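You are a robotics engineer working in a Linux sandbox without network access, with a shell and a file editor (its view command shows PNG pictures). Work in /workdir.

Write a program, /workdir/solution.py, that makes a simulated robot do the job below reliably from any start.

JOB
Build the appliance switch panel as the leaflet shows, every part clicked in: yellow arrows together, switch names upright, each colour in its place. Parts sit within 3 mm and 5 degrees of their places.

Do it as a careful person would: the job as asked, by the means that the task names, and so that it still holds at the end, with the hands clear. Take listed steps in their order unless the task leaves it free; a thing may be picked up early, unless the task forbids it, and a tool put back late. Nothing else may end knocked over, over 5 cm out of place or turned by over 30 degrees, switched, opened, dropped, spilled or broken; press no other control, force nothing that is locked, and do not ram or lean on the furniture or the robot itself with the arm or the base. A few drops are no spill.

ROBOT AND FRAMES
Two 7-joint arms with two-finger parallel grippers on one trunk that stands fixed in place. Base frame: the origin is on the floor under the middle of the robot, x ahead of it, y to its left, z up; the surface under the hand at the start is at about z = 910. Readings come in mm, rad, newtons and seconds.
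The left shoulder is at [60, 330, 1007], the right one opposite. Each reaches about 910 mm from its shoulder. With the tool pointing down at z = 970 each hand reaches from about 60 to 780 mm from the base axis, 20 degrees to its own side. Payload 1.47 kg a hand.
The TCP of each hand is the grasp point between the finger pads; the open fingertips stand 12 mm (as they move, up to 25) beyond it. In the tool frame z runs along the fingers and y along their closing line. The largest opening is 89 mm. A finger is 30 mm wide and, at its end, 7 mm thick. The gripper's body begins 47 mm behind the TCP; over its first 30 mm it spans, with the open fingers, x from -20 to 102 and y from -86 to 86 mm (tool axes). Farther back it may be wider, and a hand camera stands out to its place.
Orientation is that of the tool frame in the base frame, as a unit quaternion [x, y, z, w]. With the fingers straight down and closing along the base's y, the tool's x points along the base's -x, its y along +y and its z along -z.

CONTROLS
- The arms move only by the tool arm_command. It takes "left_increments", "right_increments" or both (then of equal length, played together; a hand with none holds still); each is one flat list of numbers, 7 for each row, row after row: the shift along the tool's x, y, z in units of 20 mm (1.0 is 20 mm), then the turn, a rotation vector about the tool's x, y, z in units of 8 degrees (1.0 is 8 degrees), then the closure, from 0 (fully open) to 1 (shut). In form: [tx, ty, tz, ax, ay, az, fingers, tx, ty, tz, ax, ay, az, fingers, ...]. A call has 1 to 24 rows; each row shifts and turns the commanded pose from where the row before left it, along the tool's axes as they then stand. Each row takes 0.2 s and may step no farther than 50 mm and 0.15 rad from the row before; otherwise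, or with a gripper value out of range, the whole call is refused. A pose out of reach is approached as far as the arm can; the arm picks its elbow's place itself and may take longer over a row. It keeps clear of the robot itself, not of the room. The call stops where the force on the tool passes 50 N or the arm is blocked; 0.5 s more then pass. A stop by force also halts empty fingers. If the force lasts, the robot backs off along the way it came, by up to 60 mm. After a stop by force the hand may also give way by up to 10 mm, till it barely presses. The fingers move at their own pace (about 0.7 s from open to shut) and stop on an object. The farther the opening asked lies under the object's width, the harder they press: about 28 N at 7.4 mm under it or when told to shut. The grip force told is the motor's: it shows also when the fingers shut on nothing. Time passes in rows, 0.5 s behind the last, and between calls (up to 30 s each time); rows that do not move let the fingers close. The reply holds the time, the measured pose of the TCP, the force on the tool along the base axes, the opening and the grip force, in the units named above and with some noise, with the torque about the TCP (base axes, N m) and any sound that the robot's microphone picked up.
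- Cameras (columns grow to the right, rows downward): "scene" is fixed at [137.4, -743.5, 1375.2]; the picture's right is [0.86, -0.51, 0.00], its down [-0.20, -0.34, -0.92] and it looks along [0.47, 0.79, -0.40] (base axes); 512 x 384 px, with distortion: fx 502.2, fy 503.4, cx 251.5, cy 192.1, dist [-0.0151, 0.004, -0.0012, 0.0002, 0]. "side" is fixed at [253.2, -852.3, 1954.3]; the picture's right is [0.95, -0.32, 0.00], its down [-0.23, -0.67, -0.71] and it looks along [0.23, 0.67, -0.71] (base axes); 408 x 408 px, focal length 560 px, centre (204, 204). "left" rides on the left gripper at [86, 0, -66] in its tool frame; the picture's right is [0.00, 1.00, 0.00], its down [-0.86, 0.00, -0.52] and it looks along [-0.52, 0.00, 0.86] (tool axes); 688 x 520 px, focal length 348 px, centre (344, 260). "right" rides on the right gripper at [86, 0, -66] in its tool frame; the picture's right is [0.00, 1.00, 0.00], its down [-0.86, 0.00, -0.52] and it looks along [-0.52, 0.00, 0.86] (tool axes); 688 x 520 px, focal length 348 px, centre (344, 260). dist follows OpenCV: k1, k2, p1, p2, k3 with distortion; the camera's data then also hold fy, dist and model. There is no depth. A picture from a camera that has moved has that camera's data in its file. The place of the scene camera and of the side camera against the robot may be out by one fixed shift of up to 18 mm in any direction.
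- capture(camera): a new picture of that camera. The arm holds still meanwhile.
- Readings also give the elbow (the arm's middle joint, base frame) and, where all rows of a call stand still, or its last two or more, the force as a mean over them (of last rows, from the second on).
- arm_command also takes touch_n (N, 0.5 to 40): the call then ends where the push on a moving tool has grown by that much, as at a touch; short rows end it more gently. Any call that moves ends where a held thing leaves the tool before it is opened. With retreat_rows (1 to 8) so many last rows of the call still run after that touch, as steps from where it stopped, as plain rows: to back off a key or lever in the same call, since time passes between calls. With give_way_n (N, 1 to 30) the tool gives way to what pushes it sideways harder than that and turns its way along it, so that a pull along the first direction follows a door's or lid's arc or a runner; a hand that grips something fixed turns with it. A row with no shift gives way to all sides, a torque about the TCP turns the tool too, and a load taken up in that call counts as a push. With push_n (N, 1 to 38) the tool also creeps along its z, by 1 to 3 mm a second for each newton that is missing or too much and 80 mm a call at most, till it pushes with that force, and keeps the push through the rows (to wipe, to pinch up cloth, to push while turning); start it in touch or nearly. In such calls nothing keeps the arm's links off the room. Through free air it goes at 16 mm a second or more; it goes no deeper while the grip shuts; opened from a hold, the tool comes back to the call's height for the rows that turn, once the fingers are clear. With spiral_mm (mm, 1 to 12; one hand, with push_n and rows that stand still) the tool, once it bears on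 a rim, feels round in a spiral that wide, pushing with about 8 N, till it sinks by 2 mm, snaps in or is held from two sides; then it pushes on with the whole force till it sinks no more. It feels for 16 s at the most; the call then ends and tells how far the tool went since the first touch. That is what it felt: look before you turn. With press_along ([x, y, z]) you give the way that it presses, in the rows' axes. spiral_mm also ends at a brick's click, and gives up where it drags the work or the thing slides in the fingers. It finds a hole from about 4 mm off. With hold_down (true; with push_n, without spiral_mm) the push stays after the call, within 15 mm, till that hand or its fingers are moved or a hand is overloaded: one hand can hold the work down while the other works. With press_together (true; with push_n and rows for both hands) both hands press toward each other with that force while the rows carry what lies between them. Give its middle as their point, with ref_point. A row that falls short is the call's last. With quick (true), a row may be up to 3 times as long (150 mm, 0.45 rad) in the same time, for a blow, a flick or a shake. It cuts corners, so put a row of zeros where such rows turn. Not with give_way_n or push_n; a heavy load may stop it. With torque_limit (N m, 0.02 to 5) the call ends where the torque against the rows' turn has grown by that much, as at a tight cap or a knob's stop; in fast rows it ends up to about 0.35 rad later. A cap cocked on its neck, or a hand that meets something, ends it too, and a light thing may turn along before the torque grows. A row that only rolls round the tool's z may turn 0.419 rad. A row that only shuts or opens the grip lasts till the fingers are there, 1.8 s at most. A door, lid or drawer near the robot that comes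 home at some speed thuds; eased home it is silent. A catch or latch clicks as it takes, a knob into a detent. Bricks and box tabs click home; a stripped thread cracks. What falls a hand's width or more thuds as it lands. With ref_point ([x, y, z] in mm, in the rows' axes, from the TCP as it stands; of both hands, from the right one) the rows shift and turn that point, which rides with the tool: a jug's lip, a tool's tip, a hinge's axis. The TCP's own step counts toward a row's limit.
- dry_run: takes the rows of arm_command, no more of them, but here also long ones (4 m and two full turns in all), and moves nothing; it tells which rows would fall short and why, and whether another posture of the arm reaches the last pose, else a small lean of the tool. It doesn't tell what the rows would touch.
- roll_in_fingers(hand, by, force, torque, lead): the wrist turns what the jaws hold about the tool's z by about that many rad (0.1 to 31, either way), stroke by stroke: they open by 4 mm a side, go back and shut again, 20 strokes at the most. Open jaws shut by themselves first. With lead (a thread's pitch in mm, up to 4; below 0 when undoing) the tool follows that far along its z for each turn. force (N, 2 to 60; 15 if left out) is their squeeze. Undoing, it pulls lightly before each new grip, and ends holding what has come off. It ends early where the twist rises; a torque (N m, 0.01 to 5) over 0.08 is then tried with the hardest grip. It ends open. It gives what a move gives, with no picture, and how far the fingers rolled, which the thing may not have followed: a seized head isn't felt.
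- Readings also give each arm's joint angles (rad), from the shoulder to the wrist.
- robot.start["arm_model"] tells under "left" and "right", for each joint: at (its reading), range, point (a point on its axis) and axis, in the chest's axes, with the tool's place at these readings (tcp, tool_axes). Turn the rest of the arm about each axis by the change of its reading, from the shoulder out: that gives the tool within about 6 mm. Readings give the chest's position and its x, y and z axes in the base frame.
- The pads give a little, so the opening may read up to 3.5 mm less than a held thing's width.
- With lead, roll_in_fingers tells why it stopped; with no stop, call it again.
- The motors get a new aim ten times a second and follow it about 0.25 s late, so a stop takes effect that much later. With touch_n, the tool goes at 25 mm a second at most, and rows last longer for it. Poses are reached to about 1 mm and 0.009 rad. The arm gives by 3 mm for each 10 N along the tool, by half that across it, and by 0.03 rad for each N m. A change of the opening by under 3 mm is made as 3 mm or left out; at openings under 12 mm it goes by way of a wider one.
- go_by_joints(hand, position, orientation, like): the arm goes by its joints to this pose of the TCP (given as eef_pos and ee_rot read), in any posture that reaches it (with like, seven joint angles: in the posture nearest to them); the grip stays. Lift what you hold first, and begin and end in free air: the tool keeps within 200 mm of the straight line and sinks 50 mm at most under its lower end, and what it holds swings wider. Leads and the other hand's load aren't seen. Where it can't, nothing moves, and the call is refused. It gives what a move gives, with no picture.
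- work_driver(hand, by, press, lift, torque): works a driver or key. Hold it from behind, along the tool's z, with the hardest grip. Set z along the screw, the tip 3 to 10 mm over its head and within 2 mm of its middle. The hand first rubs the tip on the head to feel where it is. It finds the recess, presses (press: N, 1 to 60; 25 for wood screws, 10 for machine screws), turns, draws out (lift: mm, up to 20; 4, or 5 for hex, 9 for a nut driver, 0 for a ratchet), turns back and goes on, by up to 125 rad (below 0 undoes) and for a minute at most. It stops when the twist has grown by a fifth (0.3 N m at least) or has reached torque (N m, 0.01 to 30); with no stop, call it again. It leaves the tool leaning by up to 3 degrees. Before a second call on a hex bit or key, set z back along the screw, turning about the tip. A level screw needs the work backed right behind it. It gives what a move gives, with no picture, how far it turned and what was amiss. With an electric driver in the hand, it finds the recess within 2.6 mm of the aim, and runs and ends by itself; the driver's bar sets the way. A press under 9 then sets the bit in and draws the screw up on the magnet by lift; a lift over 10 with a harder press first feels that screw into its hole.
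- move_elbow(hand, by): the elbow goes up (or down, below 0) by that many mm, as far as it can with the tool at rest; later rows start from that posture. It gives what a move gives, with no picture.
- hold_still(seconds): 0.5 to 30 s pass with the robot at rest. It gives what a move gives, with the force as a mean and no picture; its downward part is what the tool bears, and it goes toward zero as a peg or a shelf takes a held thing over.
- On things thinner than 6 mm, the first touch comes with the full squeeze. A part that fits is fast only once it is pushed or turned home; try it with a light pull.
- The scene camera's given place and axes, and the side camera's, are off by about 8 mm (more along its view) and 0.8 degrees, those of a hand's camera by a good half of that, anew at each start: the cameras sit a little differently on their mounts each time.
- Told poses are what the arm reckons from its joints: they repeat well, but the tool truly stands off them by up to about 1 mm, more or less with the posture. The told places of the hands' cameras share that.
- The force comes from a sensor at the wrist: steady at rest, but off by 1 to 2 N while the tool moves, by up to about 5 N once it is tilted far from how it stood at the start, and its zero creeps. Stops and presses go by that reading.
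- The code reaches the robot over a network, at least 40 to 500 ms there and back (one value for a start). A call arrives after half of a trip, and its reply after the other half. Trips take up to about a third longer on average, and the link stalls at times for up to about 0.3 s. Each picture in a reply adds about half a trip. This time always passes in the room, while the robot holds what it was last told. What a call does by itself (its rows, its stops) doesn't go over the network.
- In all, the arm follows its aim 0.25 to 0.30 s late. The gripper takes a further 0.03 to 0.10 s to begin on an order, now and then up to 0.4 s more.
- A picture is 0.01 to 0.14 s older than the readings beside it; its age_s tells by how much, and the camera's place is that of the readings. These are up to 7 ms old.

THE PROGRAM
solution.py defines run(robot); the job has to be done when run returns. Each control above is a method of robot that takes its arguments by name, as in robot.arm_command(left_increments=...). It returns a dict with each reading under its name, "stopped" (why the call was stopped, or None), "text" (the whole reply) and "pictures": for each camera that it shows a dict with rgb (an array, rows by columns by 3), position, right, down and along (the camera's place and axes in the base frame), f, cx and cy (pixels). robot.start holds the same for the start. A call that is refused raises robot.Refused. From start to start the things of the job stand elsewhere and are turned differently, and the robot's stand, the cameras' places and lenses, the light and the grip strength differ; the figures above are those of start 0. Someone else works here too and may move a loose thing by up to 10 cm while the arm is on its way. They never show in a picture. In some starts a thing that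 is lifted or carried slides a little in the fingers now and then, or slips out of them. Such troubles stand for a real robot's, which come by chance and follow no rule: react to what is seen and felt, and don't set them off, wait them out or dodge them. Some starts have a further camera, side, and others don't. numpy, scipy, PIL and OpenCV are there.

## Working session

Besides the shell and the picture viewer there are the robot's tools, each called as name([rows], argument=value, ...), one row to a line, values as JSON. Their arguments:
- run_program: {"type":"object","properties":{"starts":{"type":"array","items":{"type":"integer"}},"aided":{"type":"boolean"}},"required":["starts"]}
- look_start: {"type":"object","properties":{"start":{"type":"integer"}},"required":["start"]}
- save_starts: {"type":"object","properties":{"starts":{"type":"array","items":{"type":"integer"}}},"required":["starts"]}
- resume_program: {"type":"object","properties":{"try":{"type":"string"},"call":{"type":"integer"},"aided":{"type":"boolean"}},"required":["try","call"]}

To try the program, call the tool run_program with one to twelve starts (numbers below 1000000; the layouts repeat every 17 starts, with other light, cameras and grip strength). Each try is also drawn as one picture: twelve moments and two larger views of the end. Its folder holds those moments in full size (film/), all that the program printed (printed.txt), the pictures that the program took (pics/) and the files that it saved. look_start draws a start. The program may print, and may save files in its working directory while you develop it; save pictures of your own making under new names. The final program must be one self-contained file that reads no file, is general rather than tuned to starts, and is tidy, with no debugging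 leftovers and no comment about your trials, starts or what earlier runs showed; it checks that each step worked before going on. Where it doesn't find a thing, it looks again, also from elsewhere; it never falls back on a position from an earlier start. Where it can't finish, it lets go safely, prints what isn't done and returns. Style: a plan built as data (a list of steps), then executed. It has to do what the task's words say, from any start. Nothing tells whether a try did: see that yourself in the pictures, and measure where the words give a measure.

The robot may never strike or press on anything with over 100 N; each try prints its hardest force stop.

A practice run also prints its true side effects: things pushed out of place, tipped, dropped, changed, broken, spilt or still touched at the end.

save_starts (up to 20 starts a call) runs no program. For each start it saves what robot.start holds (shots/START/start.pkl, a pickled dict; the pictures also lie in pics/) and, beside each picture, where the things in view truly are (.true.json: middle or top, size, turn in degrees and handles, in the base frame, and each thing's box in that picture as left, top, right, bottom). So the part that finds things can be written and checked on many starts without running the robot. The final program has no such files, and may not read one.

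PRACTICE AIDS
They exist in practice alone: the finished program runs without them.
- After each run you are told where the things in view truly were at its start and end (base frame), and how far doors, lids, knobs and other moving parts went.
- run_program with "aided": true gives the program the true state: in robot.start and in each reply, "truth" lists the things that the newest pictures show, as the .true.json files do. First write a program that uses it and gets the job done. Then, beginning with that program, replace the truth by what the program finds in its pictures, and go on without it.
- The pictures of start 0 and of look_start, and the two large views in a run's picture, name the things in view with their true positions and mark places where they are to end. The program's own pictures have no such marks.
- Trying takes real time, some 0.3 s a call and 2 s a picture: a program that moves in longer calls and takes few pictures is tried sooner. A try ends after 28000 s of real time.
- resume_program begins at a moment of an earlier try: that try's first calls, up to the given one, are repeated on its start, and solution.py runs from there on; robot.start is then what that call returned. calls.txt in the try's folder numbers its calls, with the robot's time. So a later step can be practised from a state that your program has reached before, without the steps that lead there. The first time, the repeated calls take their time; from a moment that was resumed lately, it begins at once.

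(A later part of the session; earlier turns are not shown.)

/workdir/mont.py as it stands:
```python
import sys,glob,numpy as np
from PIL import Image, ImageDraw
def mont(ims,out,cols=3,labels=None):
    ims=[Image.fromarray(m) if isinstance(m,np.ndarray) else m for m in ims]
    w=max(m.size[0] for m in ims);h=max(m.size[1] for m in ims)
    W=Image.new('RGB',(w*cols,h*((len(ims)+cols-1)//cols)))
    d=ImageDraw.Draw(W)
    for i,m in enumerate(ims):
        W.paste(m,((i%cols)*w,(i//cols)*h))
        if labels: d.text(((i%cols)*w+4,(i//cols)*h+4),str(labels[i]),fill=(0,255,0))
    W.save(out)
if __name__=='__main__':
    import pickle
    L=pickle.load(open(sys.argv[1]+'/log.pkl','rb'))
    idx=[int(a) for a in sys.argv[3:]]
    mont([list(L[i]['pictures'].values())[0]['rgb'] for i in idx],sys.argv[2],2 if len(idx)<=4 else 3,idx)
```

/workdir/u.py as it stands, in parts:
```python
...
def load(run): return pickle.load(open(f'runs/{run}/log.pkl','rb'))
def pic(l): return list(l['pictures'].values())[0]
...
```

run_program(starts=[26,27,28,29,30,31,32,33], aided=true)

```text
start 26: the program ran to its end; ended at 77 s after 45 calls; force stops 0; side effects: none; picture: runs/009_start26/film.png
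truly, at the start (base frame, mm): back box block middle [515.0, -51.0, 961.0], turned 173.0 degrees; grid frame middle [561.0, 155.0, 935.0], turned -92.0 degrees; red switch module middle [711.0, 296.0, 931.0], turned 63.0 degrees; blue switch module middle [721.0, -110.0, 931.0], turned 152.0 degrees; black switch module middle [717.0, -49.0, 931.0], turned -104.0 degrees; fuse module middle [699.0, -212.0, 931.0], turned 161.0 degrees; fuse module middle [653.0, -156.0, 931.0], turned 92.0 degrees; fuse module middle [737.0, -344.0, 927.0], turned -2.0 degrees; face plate middle [549.0, -270.0, 938.0], turned -92.0 degrees; brown fuse carrier middle [548.0, 357.0, 917.0], turned -144.0 degrees; black fuse carrier middle [655.0, 200.0, 926.0], turned -176.0 degrees; red fuse carrier middle [627.0, 341.0, 917.0], turned -118.0 degrees; switch parts board middle [595.0, -56.0, 921.0], turned -92.0 degrees
truly, at the end (base frame, mm): back box block middle [515.0, -51.0, 961.0], turned 173.0 degrees; grid frame middle [561.0, 155.0, 935.0], turned -92.0 degrees; red switch module middle [711.0, 296.0, 931.0], turned 63.0 degrees; blue switch module middle [721.0, -110.0, 931.0], turned 152.0 degrees; black switch module middle [717.0, -49.0, 931.0], turned -104.0 degrees; fuse module middle [699.0, -212.0, 931.0], turned 161.0 degrees; fuse module middle [653.0, -156.0, 931.0], turned 92.0 degrees; fuse module middle [737.0, -344.0, 927.0], turned -2.0 degrees; face plate middle [549.0, -270.0, 938.0], turned -92.0 degrees; brown fuse carrier middle [548.0, 357.0, 917.0], turned -144.0 degrees; black fuse carrier middle [655.0, 200.0, 926.0], turned -176.0 degrees; red fuse carrier middle [627.0, 341.0, 917.0], turned -118.0 degrees

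start 27: the program ran to its end; ended at 68 s after 45 calls; force stops 0; side effects: none; picture: runs/009_start27/film.png
truly, at the start (base frame, mm): back box block middle [516.0, 15.0, 961.0], turned 0.0 degrees; grid frame middle [552.0, 202.0, 935.0], turned -97.0 degrees; red switch module middle [583.0, 423.0, 922.0], turned 17.0 degrees; blue switch module middle [716.0, 158.0, 931.0], turned 15.0 degrees; black switch module middle [689.0, 16.0, 931.0], turned 122.0 degrees; fuse module middle [683.0, -178.0, 931.0], turned 43.0 degrees; fuse module middle [686.0, 104.0, 931.0], turned 81.0 degrees; fuse module middle [596.0, -356.0, 931.0], turned 19.0 degrees; face plate middle [503.0, -220.0, 938.0], turned -97.0 degrees; brown fuse carrier middle [638.0, 358.0, 917.0], turned 82.0 degrees; black fuse carrier middle [624.0, 287.0, 926.0], turned 104.0 degrees; red fuse carrier middle [648.0, 426.0, 917.0], turned 103.0 degrees; switch parts board middle [568.0, -11.0, 921.0], turned -97.0 degrees
truly, at the end (base frame, mm): back box block middle [516.0, 15.0, 961.0], turned 0.0 degrees; grid frame middle [552.0, 202.0, 935.0], turned -97.0 degrees; red switch module middle [583.0, 423.0, 922.0], turned 17.0 degrees; blue switch module middle [716.0, 158.0, 931.0], turned 15.0 degrees; black switch module middle [689.0, 16.0, 931.0], turned 122.0 degrees; fuse module middle [683.0, -178.0, 931.0], turned 43.0 degrees; fuse module middle [686.0, 104.0, 931.0], turned 81.0 degrees; fuse module middle [596.0, -356.0, 931.0], turned 19.0 degrees; face plate middle [503.0, -220.0, 938.0], turned -97.0 degrees; brown fuse carrier middle [638.0, 358.0, 917.0], turned 82.0 degrees; black fuse carrier middle [624.0, 287.0, 926.0], turned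 104.0 degrees; red fuse carrier middle [648.0, 426.0, 917.0], turned 103.0 degrees

start 28: the program ran to its end; ended at 89 s after 45 calls; force stops 0; side effects: none; picture: runs/009_start28/film.png
truly, at the start (base frame, mm): back box block middle [523.0, 66.0, 961.0], turned -84.0 degrees; grid frame middle [475.0, 272.0, 935.0], turned -84.0 degrees; red switch module middle [618.0, 409.0, 931.0], turned -56.0 degrees; blue switch module middle [650.0, 167.0, 931.0], turned -41.0 degrees; black switch module middle [652.0, 240.0, 931.0], turned -80.0 degrees; fuse module middle [659.0, 61.0, 931.0], turned 137.0 degrees; fuse module middle [675.0, -54.0, 931.0], turned -163.0 degrees; fuse module middle [599.0, -261.0, 931.0], turned 45.0 degrees; face plate middle [522.0, -150.0, 938.0], turned -84.0 degrees; brown fuse carrier middle [619.0, 523.0, 917.0], turned 179.0 degrees; black fuse carrier middle [513.0, 372.0, 926.0], turned -132.0 degrees; red fuse carrier middle [522.0, 483.0, 917.0], turned -39.0 degrees; switch parts board middle [538.0, 68.0, 921.0], turned -84.0 degrees
truly, at the end (base frame, mm): back box block middle [523.0, 66.0, 961.0], turned -84.0 degrees; grid frame middle [475.0, 272.0, 935.0], turned -84.0 degrees; red switch module middle [618.0, 409.0, 931.0], turned -56.0 degrees; blue switch module middle [650.0, 167.0, 931.0], turned -41.0 degrees; black switch module middle [652.0, 240.0, 931.0], turned -80.0 degrees; fuse module middle [659.0, 61.0, 931.0], turned 137.0 degrees; fuse module middle [675.0, -54.0, 931.0], turned -163.0 degrees; fuse module middle [599.0, -261.0, 931.0], turned 45.0 degrees; face plate middle [522.0, -150.0, 938.0], turned -84.0 degrees; brown fuse carrier middle [619.0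, 523.0, 917.0], turned 179.0 degrees; black fuse carrier middle [513.0, 372.0, 926.0], turned -132.0 degrees; red fuse carrier middle [522.0, 483.0, 917.0], turned -39.0 degrees

start 29: the program ran to its end; ended at 67 s after 45 calls; force stops 0; side effects: none; picture: runs/009_start29/film.png
truly, at the start (base frame, mm): back box block middle [578.0, 46.0, 961.0], turned -87.0 degrees; grid frame middle [543.0, 254.0, 935.0], turned -87.0 degrees; red switch module middle [720.0, 422.0, 928.0], turned 57.0 degrees; blue switch module middle [708.0, 127.0, 931.0], turned -20.0 degrees; black switch module middle [695.0, 263.0, 931.0], turned 130.0 degrees; fuse module middle [670.0, -174.0, 931.0], turned 94.0 degrees; fuse module middle [730.0, -144.0, 931.0], turned 109.0 degrees; fuse module middle [712.0, -282.0, 931.0], turned -123.0 degrees; face plate middle [562.0, -170.0, 938.0], turned -87.0 degrees; brown fuse carrier middle [536.0, 423.0, 917.0], turned 76.0 degrees; black fuse carrier middle [542.0, 478.0, 917.0], turned 36.0 degrees; red fuse carrier middle [712.0, 341.0, 926.0], turned -66.0 degrees; switch parts board middle [593.0, 46.0, 921.0], turned -87.0 degrees
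truly, at the end (base frame, mm): back box block middle [578.0, 46.0, 961.0], turned -87.0 degrees; grid frame middle [543.0, 254.0, 935.0], turned -87.0 degrees; red switch module middle [720.0, 422.0, 928.0], turned 57.0 degrees; blue switch module middle [708.0, 127.0, 931.0], turned -20.0 degrees; black switch module middle [695.0, 263.0, 931.0], turned 130.0 degrees; fuse module middle [670.0, -174.0, 931.0], turned 94.0 degrees; fuse module middle [730.0, -144.0, 931.0], turned 109.0 degrees; fuse module middle [712.0, -282.0, 931.0], turned -123.0 degrees; face plate middle [562.0, -170.0, 938.0], turned -87.0 degrees; brown fuse carrier middle [536.0, 423.0, 917.0], turned 76.0 degrees; black fuse carrier middle [542.0, 478.0, 917.0], turned 36.0 degrees; red fuse carrier middle [712.0, 341.0, 926.0], turned -66.0 degrees

start 30: the program ran to its end; ended at 88 s after 45 calls; force stops 0; side effects: none; picture: runs/009_start30/film.png
truly, at the start (base frame, mm): back box block middle [581.0, 100.0, 961.0], turned -90.0 degrees; grid frame middle [556.0, 310.0, 935.0], turned -90.0 degrees; red switch module middle [742.0, 380.0, 929.0], turned 0.0 degrees; blue switch module middle [696.0, 244.0, 931.0], turned 5.0 degrees; black switch module middle [716.0, 92.0, 931.0], turned 164.0 degrees; fuse module middle [741.0, 32.0, 928.0], turned 0.0 degrees; fuse module middle [715.0, 169.0, 931.0], turned 132.0 degrees; fuse module middle [653.0, -272.0, 928.0], turned -90.0 degrees; face plate middle [556.0, -115.0, 938.0], turned -90.0 degrees; brown fuse carrier middle [722.0, 473.0, 917.0], turned -92.0 degrees; black fuse carrier middle [682.0, 428.0, 926.0], turned -94.0 degrees; red fuse carrier middle [573.0, 518.0, 917.0],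 turned -89.0 degrees; switch parts board middle [596.0, 100.0, 921.0], turned -90.0 degrees
truly, at the end (base frame, mm): back box block middle [581.0, 100.0, 961.0], turned -90.0 degrees; grid frame middle [556.0, 310.0, 935.0], turned -90.0 degrees; red switch module middle [742.0, 380.0, 929.0], turned 0.0 degrees; blue switch module middle [696.0, 244.0, 931.0], turned 5.0 degrees; black switch module middle [716.0, 92.0, 931.0], turned 164.0 degrees; fuse module middle [741.0, 32.0, 928.0], turned 0.0 degrees; fuse module middle [715.0, 169.0, 931.0], turned 132.0 degrees; fuse module middle [653.0, -272.0, 928.0], turned -90.0 degrees; face plate middle [556.0, -115.0, 938.0], turned -90.0 degrees; brown fuse carrier middle [722.0, 473.0, 917.0], turned -92.0 degrees; black fuse carrier middle [682.0, 428.0, 926.0], turned -94.0 degrees; red fuse carrier middle [573.0, 518.0, 917.0], turned -89.0 degrees

start 31: the program ran to its end; ended at 82 s after 45 calls; force stops 0; side effects: none; picture: runs/009_start31/film.png
truly, at the start (base frame, mm): back box block middle [628.0, -62.0, 961.0], turned 166.0 degrees; grid frame middle [556.0, 160.0, 935.0], turned -90.0 degrees; red switch module middle [713.0, 259.0, 931.0], turned 148.0 degrees; blue switch module middle [686.0, 100.0, 939.0], turned -90.0 degrees; black switch module middle [697.0, 147.0, 931.0], turned -63.0 degrees; fuse module middle [686.0, -205.0, 937.0], turned -90.0 degrees; fuse module middle [703.0, -268.0, 931.0], turned -104.0 degrees; fuse module middle [472.0, -109.0, 931.0], turned 33.0 degrees; face plate middle [556.0, -265.0, 938.0], turned -90.0 degrees; brown fuse carrier middle [631.0, 358.0, 917.0], turned -144.0 degrees; black fuse carrier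 middle [665.0, 257.0, 926.0], turned -69.0 degrees; red fuse carrier middle [580.0, 326.0, 917.0], turned 172.0 degrees; switch parts board middle [596.0, -50.0, 921.0], turned -90.0 degrees
truly, at the end (base frame, mm): back box block middle [628.0, -62.0, 961.0], turned 166.0 degrees; grid frame middle [556.0, 160.0, 935.0], turned -90.0 degrees; red switch module middle [713.0, 259.0, 931.0], turned 148.0 degrees; blue switch module middle [686.0, 100.0, 939.0], turned -90.0 degrees; black switch module middle [697.0, 147.0, 931.0], turned -63.0 degrees; fuse module middle [686.0, -205.0, 937.0], turned -90.0 degrees; fuse module middle [703.0, -268.0, 931.0], turned -104.0 degrees; fuse module middle [472.0, -109.0, 931.0], turned 33.0 degrees; face plate middle [556.0, -265.0, 938.0], turned -90.0 degrees; brown fuse carrier middle [631.0, 358.0, 917.0], turned -144.0 degrees; black fuse carrier middle [665.0, 257.0, 926.0], turned -69.0 degrees; red fuse carrier middle [580.0, 326.0, 917.0], turned 172.0 degrees

start 32: the program ran to its end; ended at 73 s after 45 calls; force stops 0; side effects: none; picture: runs/009_start32/film.png
truly, at the start (base frame, mm): back box block middle [572.0, -59.0, 961.0], turned -86.0 degrees; grid frame middle [532.0, 149.0, 935.0], turned -86.0 degrees; red switch module middle [626.0, 318.0, 928.0], turned 94.0 degrees; blue switch module middle [713.0, -212.0, 931.0], turned -138.0 degrees; black switch module middle [668.0, 102.0, 931.0], turned -57.0 degrees; fuse module middle [728.0, -3.0, 928.0], turned 5.0 degrees; fuse module middle [691.0, -266.0, 937.0], turned -86.0 degrees; fuse module middle [581.0, -385.0, 931.0], turned 143.0 degrees; face plate middle [562.0, -275.0, 938.0], turned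 -86.0 degrees; brown fuse carrier middle [685.0, 287.0, 926.0], turned -41.0 degrees; black fuse carrier middle [721.0, 196.0, 917.0], turned -5.0 degrees; red fuse carrier middle [567.0, 371.0, 917.0], turned 60.0 degrees; switch parts board middle [587.0, -58.0, 921.0], turned -86.0 degrees
truly, at the end (base frame, mm): back box block middle [572.0, -59.0, 961.0], turned -86.0 degrees; grid frame middle [532.0, 149.0, 935.0], turned -86.0 degrees; red switch module middle [626.0, 318.0, 928.0], turned 94.0 degrees; blue switch module middle [713.0, -212.0, 931.0], turned -138.0 degrees; black switch module middle [668.0, 102.0, 931.0], turned -57.0 degrees; fuse module middle [728.0, -3.0, 928.0], turned 5.0 degrees; fuse module middle [691.0, -266.0, 937.0], turned -86.0 degrees; fuse module middle [581.0, -385.0, 931.0], turned 143.0 degrees; face plate middle [562.0, -275.0, 938.0], turned -86.0 degrees; brown fuse carrier middle [685.0, 287.0, 926.0], turned -41.0 degrees; black fuse carrier middle [721.0, 196.0, 917.0], turned -5.0 degrees; red fuse carrier middle [567.0, 371.0, 917.0], turned 60.0 degrees

start 33: the program ran to its end; ended at 67 s after 45 calls; force stops 0; side effects: none; picture: runs/009_start33/film.png
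truly, at the start (base frame, mm): back box block middle [443.0, -43.0, 959.0], turned -5.0 degrees; grid frame middle [556.0, 160.0, 935.0], turned -90.0 degrees; red switch module middle [632.0, 333.0, 926.0], turned 77.0 degrees; blue switch module middle [701.0, 53.0, 931.0], turned 52.0 degrees; black switch module middle [663.0, 148.0, 931.0], turned -30.0 degrees; fuse module middle [745.0, -16.0, 928.0], turned 0.0 degrees; fuse module middle [692.0, -187.0, 931.0], turned -49.0 degrees; fuse module middle [728.0, -377.0, 931.0], turned -126.0 degrees; face plate middle [556.0, -265.0, 938.0], turned -90.0 degrees; brown fuse carrier middle [693.0, 256.0, 926.0], turned -22.0 degrees; black fuse carrier middle [642.0, 366.0, 917.0], turned -118.0 degrees; red fuse carrier middle [558.0, 348.0, 917.0], turned -165.0 degrees; switch parts board middle [596.0, -50.0, 921.0], turned -90.0 degrees
truly, at the end (base frame, mm): back box block middle [443.0, -43.0, 959.0], turned -5.0 degrees; grid frame middle [556.0, 160.0, 935.0], turned -90.0 degrees; red switch module middle [632.0, 333.0, 926.0], turned 77.0 degrees; blue switch module middle [701.0, 53.0, 931.0], turned 52.0 degrees; black switch module middle [663.0, 148.0, 931.0], turned -30.0 degrees; fuse module middle [745.0, -16.0, 928.0], turned 0.0 degrees; fuse module middle [692.0, -187.0, 931.0], turned -49.0 degrees; fuse module middle [728.0, -377.0, 931.0], turned -126.0 degrees; face plate middle [556.0, -265.0, 938.0], turned -90.0 degrees; brown fuse carrier middle [693.0, 256.0, 926.0], turned -22.0 degrees; black fuse carrier middle [642.0, 366.0, 917.0], turned -118.0 degrees; red fuse carrier middle [558.0, 348.0, 917.0], turned -165.0 degrees
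```

```bash
cd /workdir; df -h . | tail -1; cat runs/00[89]_start*/printed.txt | head; python3 -c "
from u import *
L=load('008_start18')
mont([cv2.resize(pic(L[i])['rgb'],None,fx=.72,fy=.72,interpolation=cv2.INTER_AREA) for i in (2,3,5,6,7,8,9,10,12,15,18,20)],'v/a.png',4)
"
```

```text
/dev/vda        252G  2.2G   79G   3% /
```

View /workdir/v/a.png

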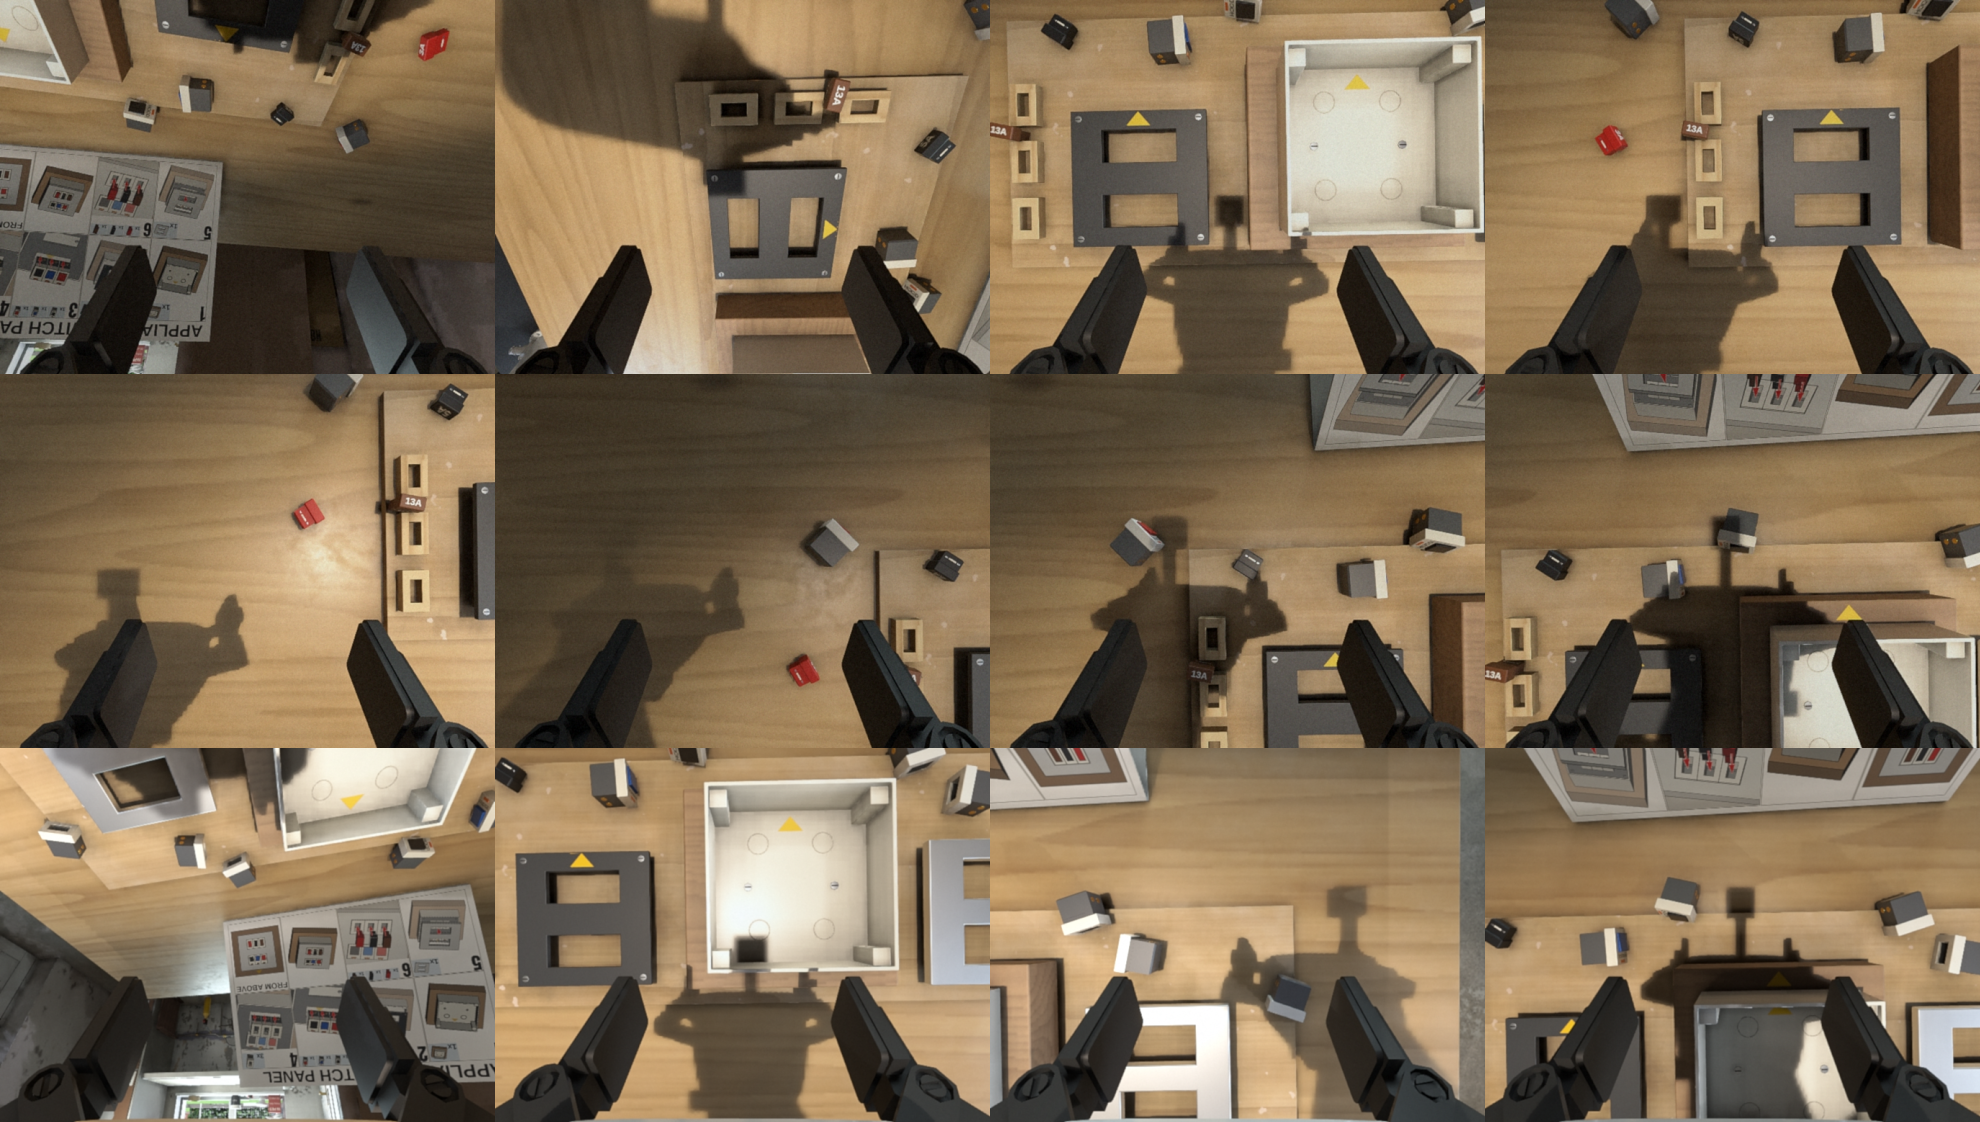

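```bash
cd /workdir; ls; wc -l *.py; cat lib0.py; cat kin_.py; cat lib1.py
```

```text
cams8.pkl
geo.py
geo2.py
k0.py
kin.py
kin_.py
lib0.py
lib1.py
mont.py
pics
runs
shots
solution.py
start0
tl.py
u.py
v
  110 geo.py
   29 geo2.py
   15 k0.py
   54 kin.py
   46 kin_.py
   36 lib0.py
   33 lib1.py
   16 mont.py
  141 solution.py
   11 tl.py
   26 u.py
  517 total
import numpy as np, pickle, cv2
from scipy.spatial.transform import Rotation as Rot
def rv(v): return Rot.from_rotvec(v).as_matrix()
def Rz(d): return rv([0,0,np.radians(d)])
def Ry(d): return rv([0,np.radians(d),0])
def Rx(d): return rv([np.radians(d),0,0])
DOWN=np.diag([-1.,1,-1])
CAM_P=np.array([86.,0,-66]); CAM_A=np.array([-.5153,0,.857])
class Bot:
    def __init__(s,robot):
        s.r=robot; s.last=robot.start; s.grip={'left':0,'right':0}; s.log=[]
    def pose(s,h):
        return np.array(s.last[h+'_eef_pos'],float), Rot.from_quat(s.last[h+'_ee_rot']).as_matrix()
    def rows(s,p0,R0,p1,R1,g,step=45,turn=.14,n=None):
        w=Rot.from_matrix(R0.T@R1).as_rotvec()
        n=n or max(1,int(np.ceil(max(np.linalg.norm(p1-p0)/step,np.linalg.norm(w)/turn))))
        out=[];R=R0
        for i in range(n):
            out.append(list(R.T@(p1-p0)/n/20)+list(np.degrees(w/n)/8)+[g]); R=R@rv(w/n)
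        return out
    def send(s,h,rows,**k):
        for i in range(0,len(rows),24):
            s.last=s.r.arm_command(**{h+'_increments':[float(x) for r in rows[i:i+24] for x in r]},**k)
            if s.last['stopped']: print('STOP',s.last['stopped']); break
        return s.last
    def move(s,h,p,R,step=45,turn=.14,**k):
        p0,R0=s.pose(h); p=np.array(p,float)
        s.send(h,s.rows(p0,R0,p,R,s.grip[h],step,turn),**k)
        p1,R1=s.pose(h)
        print('move',h,np.round(p),'err',np.round(p1-p,1),np.round(np.degrees(Rot.from_matrix(R1@R.T).as_rotvec()),2),'t',s.last['clock'])
    def look(s,h,target,R,dist):
        p=np.array(target,float)-R@(CAM_P+CAM_A*dist)
        s.move(h,p,R); return s.snap(h)
    def snap(s,h):
        r=s.r.capture(camera=h); r["state"]={k:v for k,v in s.last.items() if k!="pictures"}; s.log.append(r); return r['pictures'][h]
    def save(s,n='log.pkl'): pickle.dump(s.log,open(n,'wb'))
import numpy as np
from scipy.spatial.transform import Rotation as Rot
def unit(v): return v/np.maximum(np.linalg.norm(v,axis=-1,keepdims=True),1e-9)
def dot(a,b): return (a*b).sum(-1)
LO=np.array([-3.054,-2.024,-3.054,-.052,-3.054,-1.658,-3.054]); HI=np.array([3.054,2.059,3.054,3.159,3.054,3.106,3.054])
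UP=np.array([52.5,0,293.]); FO=np.array([-77.5,0,342.5]); HA=np.array([-76,0,246.8])
def shoulder(h): return np.array([60,330 if h=='left' else -330,1007.])
def sg(h): return np.array([-1,1,-1,1,-1,1,-1.]) if h=='left' else np.ones(7)
def rz(a):
    c,s=np.cos(a),np.sin(a);z=0*c
    return np.stack([c,-s,z,s,c,z,z,z,z+1],-1).reshape(np.shape(a)+(3,3))
def ry(a):
    c,s=np.cos(a),np.sin(a);z=0*c
    return np.stack([c,z,s,z,z+1,z,-s,z,c],-1).reshape(np.shape(a)+(3,3))
def fk(h,q):
    q=np.asarray(q)*sg(h)
    R3=rz(q[...,0])@ry(q[...,1])@rz(q[...,2]); E=shoulder(h)+R3@UP
    R4=R3@ry(q[...,3]); W=E+R4@FO
    R6=R4@rz(q[...,4])@ry(q[...,5])
    return W+R6@HA, R6@rz(q[...,6]+np.pi), E, W, R4, R6
def ik(h,p,R,swivel=0.,flip=1):
    S=shoulder(h); z=R[...,2]
    a,b=np.linalg.norm(UP),np.linalg.norm(FO); aa=np.arctan2(UP[0],UP[2]); bb=np.arctan2(-FO[0],FO[2])
    sw=np.asarray(swivel)[...,None]*(1 if h=='right' else -1); flip=np.asarray(flip)[...,None]
    W=p-HA[2]*z
    for it in range(14):
        d=np.linalg.norm(W-S,axis=-1,keepdims=True); u=(W-S)/d
        side=unit(np.cross([0,0,1.],u)); up=np.cross(u,side)
        n=np.cos(sw)*up-np.sin(sw)*side
        c=np.clip((a*a+d*d-b*b)/(2*a*d),-1,1)
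        E=S+a*(c*u+np.sqrt(1-c*c)*n)
        y4=np.cross(n,u); f=unit(W-E)
        z5=np.cos(bb)*f+np.sin(bb)*np.cross(y4,f)
        y6=flip*unit(np.cross(z5,z)); x6=np.cross(y6,z)
        Wn=p-HA[2]*z-HA[0]*x6
        W=Wn if it==0 else .3*W+.7*Wn
    e=(E-S)/a; z3=np.cos(aa)*e-np.sin(aa)*np.cross(y4,e); x3=np.cross(y4,z3)
    ang=lambda u,v,ax: np.arctan2(dot(np.cross(u,v),ax),dot(u,v))
    Z=np.array([0,0,1.])
    out=[]
    for s in (1,-1):
        y2=s*unit(np.cross(Z,z3))
        out.append(np.stack([np.arctan2(-y2[...,0],y2[...,1]),ang(Z,z3,y2),ang(y2,y4,z3),ang(z3,z5,y4),ang(y4,y6,z5),ang(z5,z,y6),ang(y6,-R[...,1],z)],-1))
    q=np.where((np.abs(out[0][...,[0,2]]).sum(-1)<np.abs(out[1][...,[0,2]]).sum(-1))[...,None],out[0],out[1])*sg(h)
    err=np.linalg.norm(fk(h,q)[0]-p,axis=-1)
    return q,err,d[...,0]
def best_q(h,p,R,verbose=False):
    sw=np.repeat(np.radians(np.arange(-30,61,5.)),2); fl=np.tile([1,-1],len(sw)//2)
    q,err,d=ik(h,np.tile(p,(len(sw),1)),np.tile(R,(len(sw),1,1)),sw,fl)
    m=np.minimum(q-LO,HI-q).min(-1)
    cost=np.abs(sw-.2)+np.maximum(0,.5-m)*4+100*(err>1)+100*(m<0)+(fl<0)*.3
    i=cost.argmin()
    return (q[i] if cost[i]<50 else None),d[i]
def go(s,h,p,R):
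    p=np.array(p,float); q,d=best_q(h,p,R)
    if q is None: print('NO IK',h,p,d); return False
    t0=s.last['clock']
    try: s.last=s.r.go_by_joints(hand=h,position=[float(x) for x in p],orientation=[float(x) for x in Rot.from_matrix(R).as_quat()],like=[float(x) for x in q])
    except s.r.Refused as e: print('REFUSED',e); return False
    p1,R1=s.pose(h)
    print('go',h,np.round(p),'d %.0f'%d,'err',np.round(p1-p,1),np.round(np.degrees(Rot.from_matrix(R1@R.T).as_rotvec()),2),'dq',np.round(s.last[h+'_joint angles']-q,2),'q',np.round(q,2),'dt %.1f'%(s.last['clock']-t0),s.last['stopped'])
    return True
Bot.go=go
def notes(r): return [x for x in r['text'].split('\n') if not any(x.startswith(k) for k in ('left_','right_','chest','clock','left joints','right joints'))]
def fingers(s,h,g):
    s.grip[h]=g; s.send(h,[[0]*6+[g]]*2); print('fingers',g,s.last[h+'_opening'],s.last[h+'_grip_force'],s.last['clock'],notes(s.last))
Bot.fingers=fingers
np.set_printoptions(precision=2,suppress=True,linewidth=200)
def view(b,h,t,yaw,tilt,d,safe=1090):
    R=Rz(yaw)@Ry(tilt)@DOWN
    p=np.array(t,float)-R@(CAM_P+CAM_A*d)
    if best_q(h,p,R)[0] is None: print('no view',t,yaw,tilt); return
    p0,R0=b.pose(h)
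    if p0[2]<safe-40: b.move(h,[p0[0],p0[1],safe-40],R0)
    if not b.go(h,[p[0],p[1],max(p[2],safe-40)],R): return
    if p[2]<safe-40: b.move(h,p,R)
    print('  PIC',len(b.log),h,t,yaw,tilt,d,b.last[h+'_joint angles'])
    b.snap(h)
Bot.view=view
```

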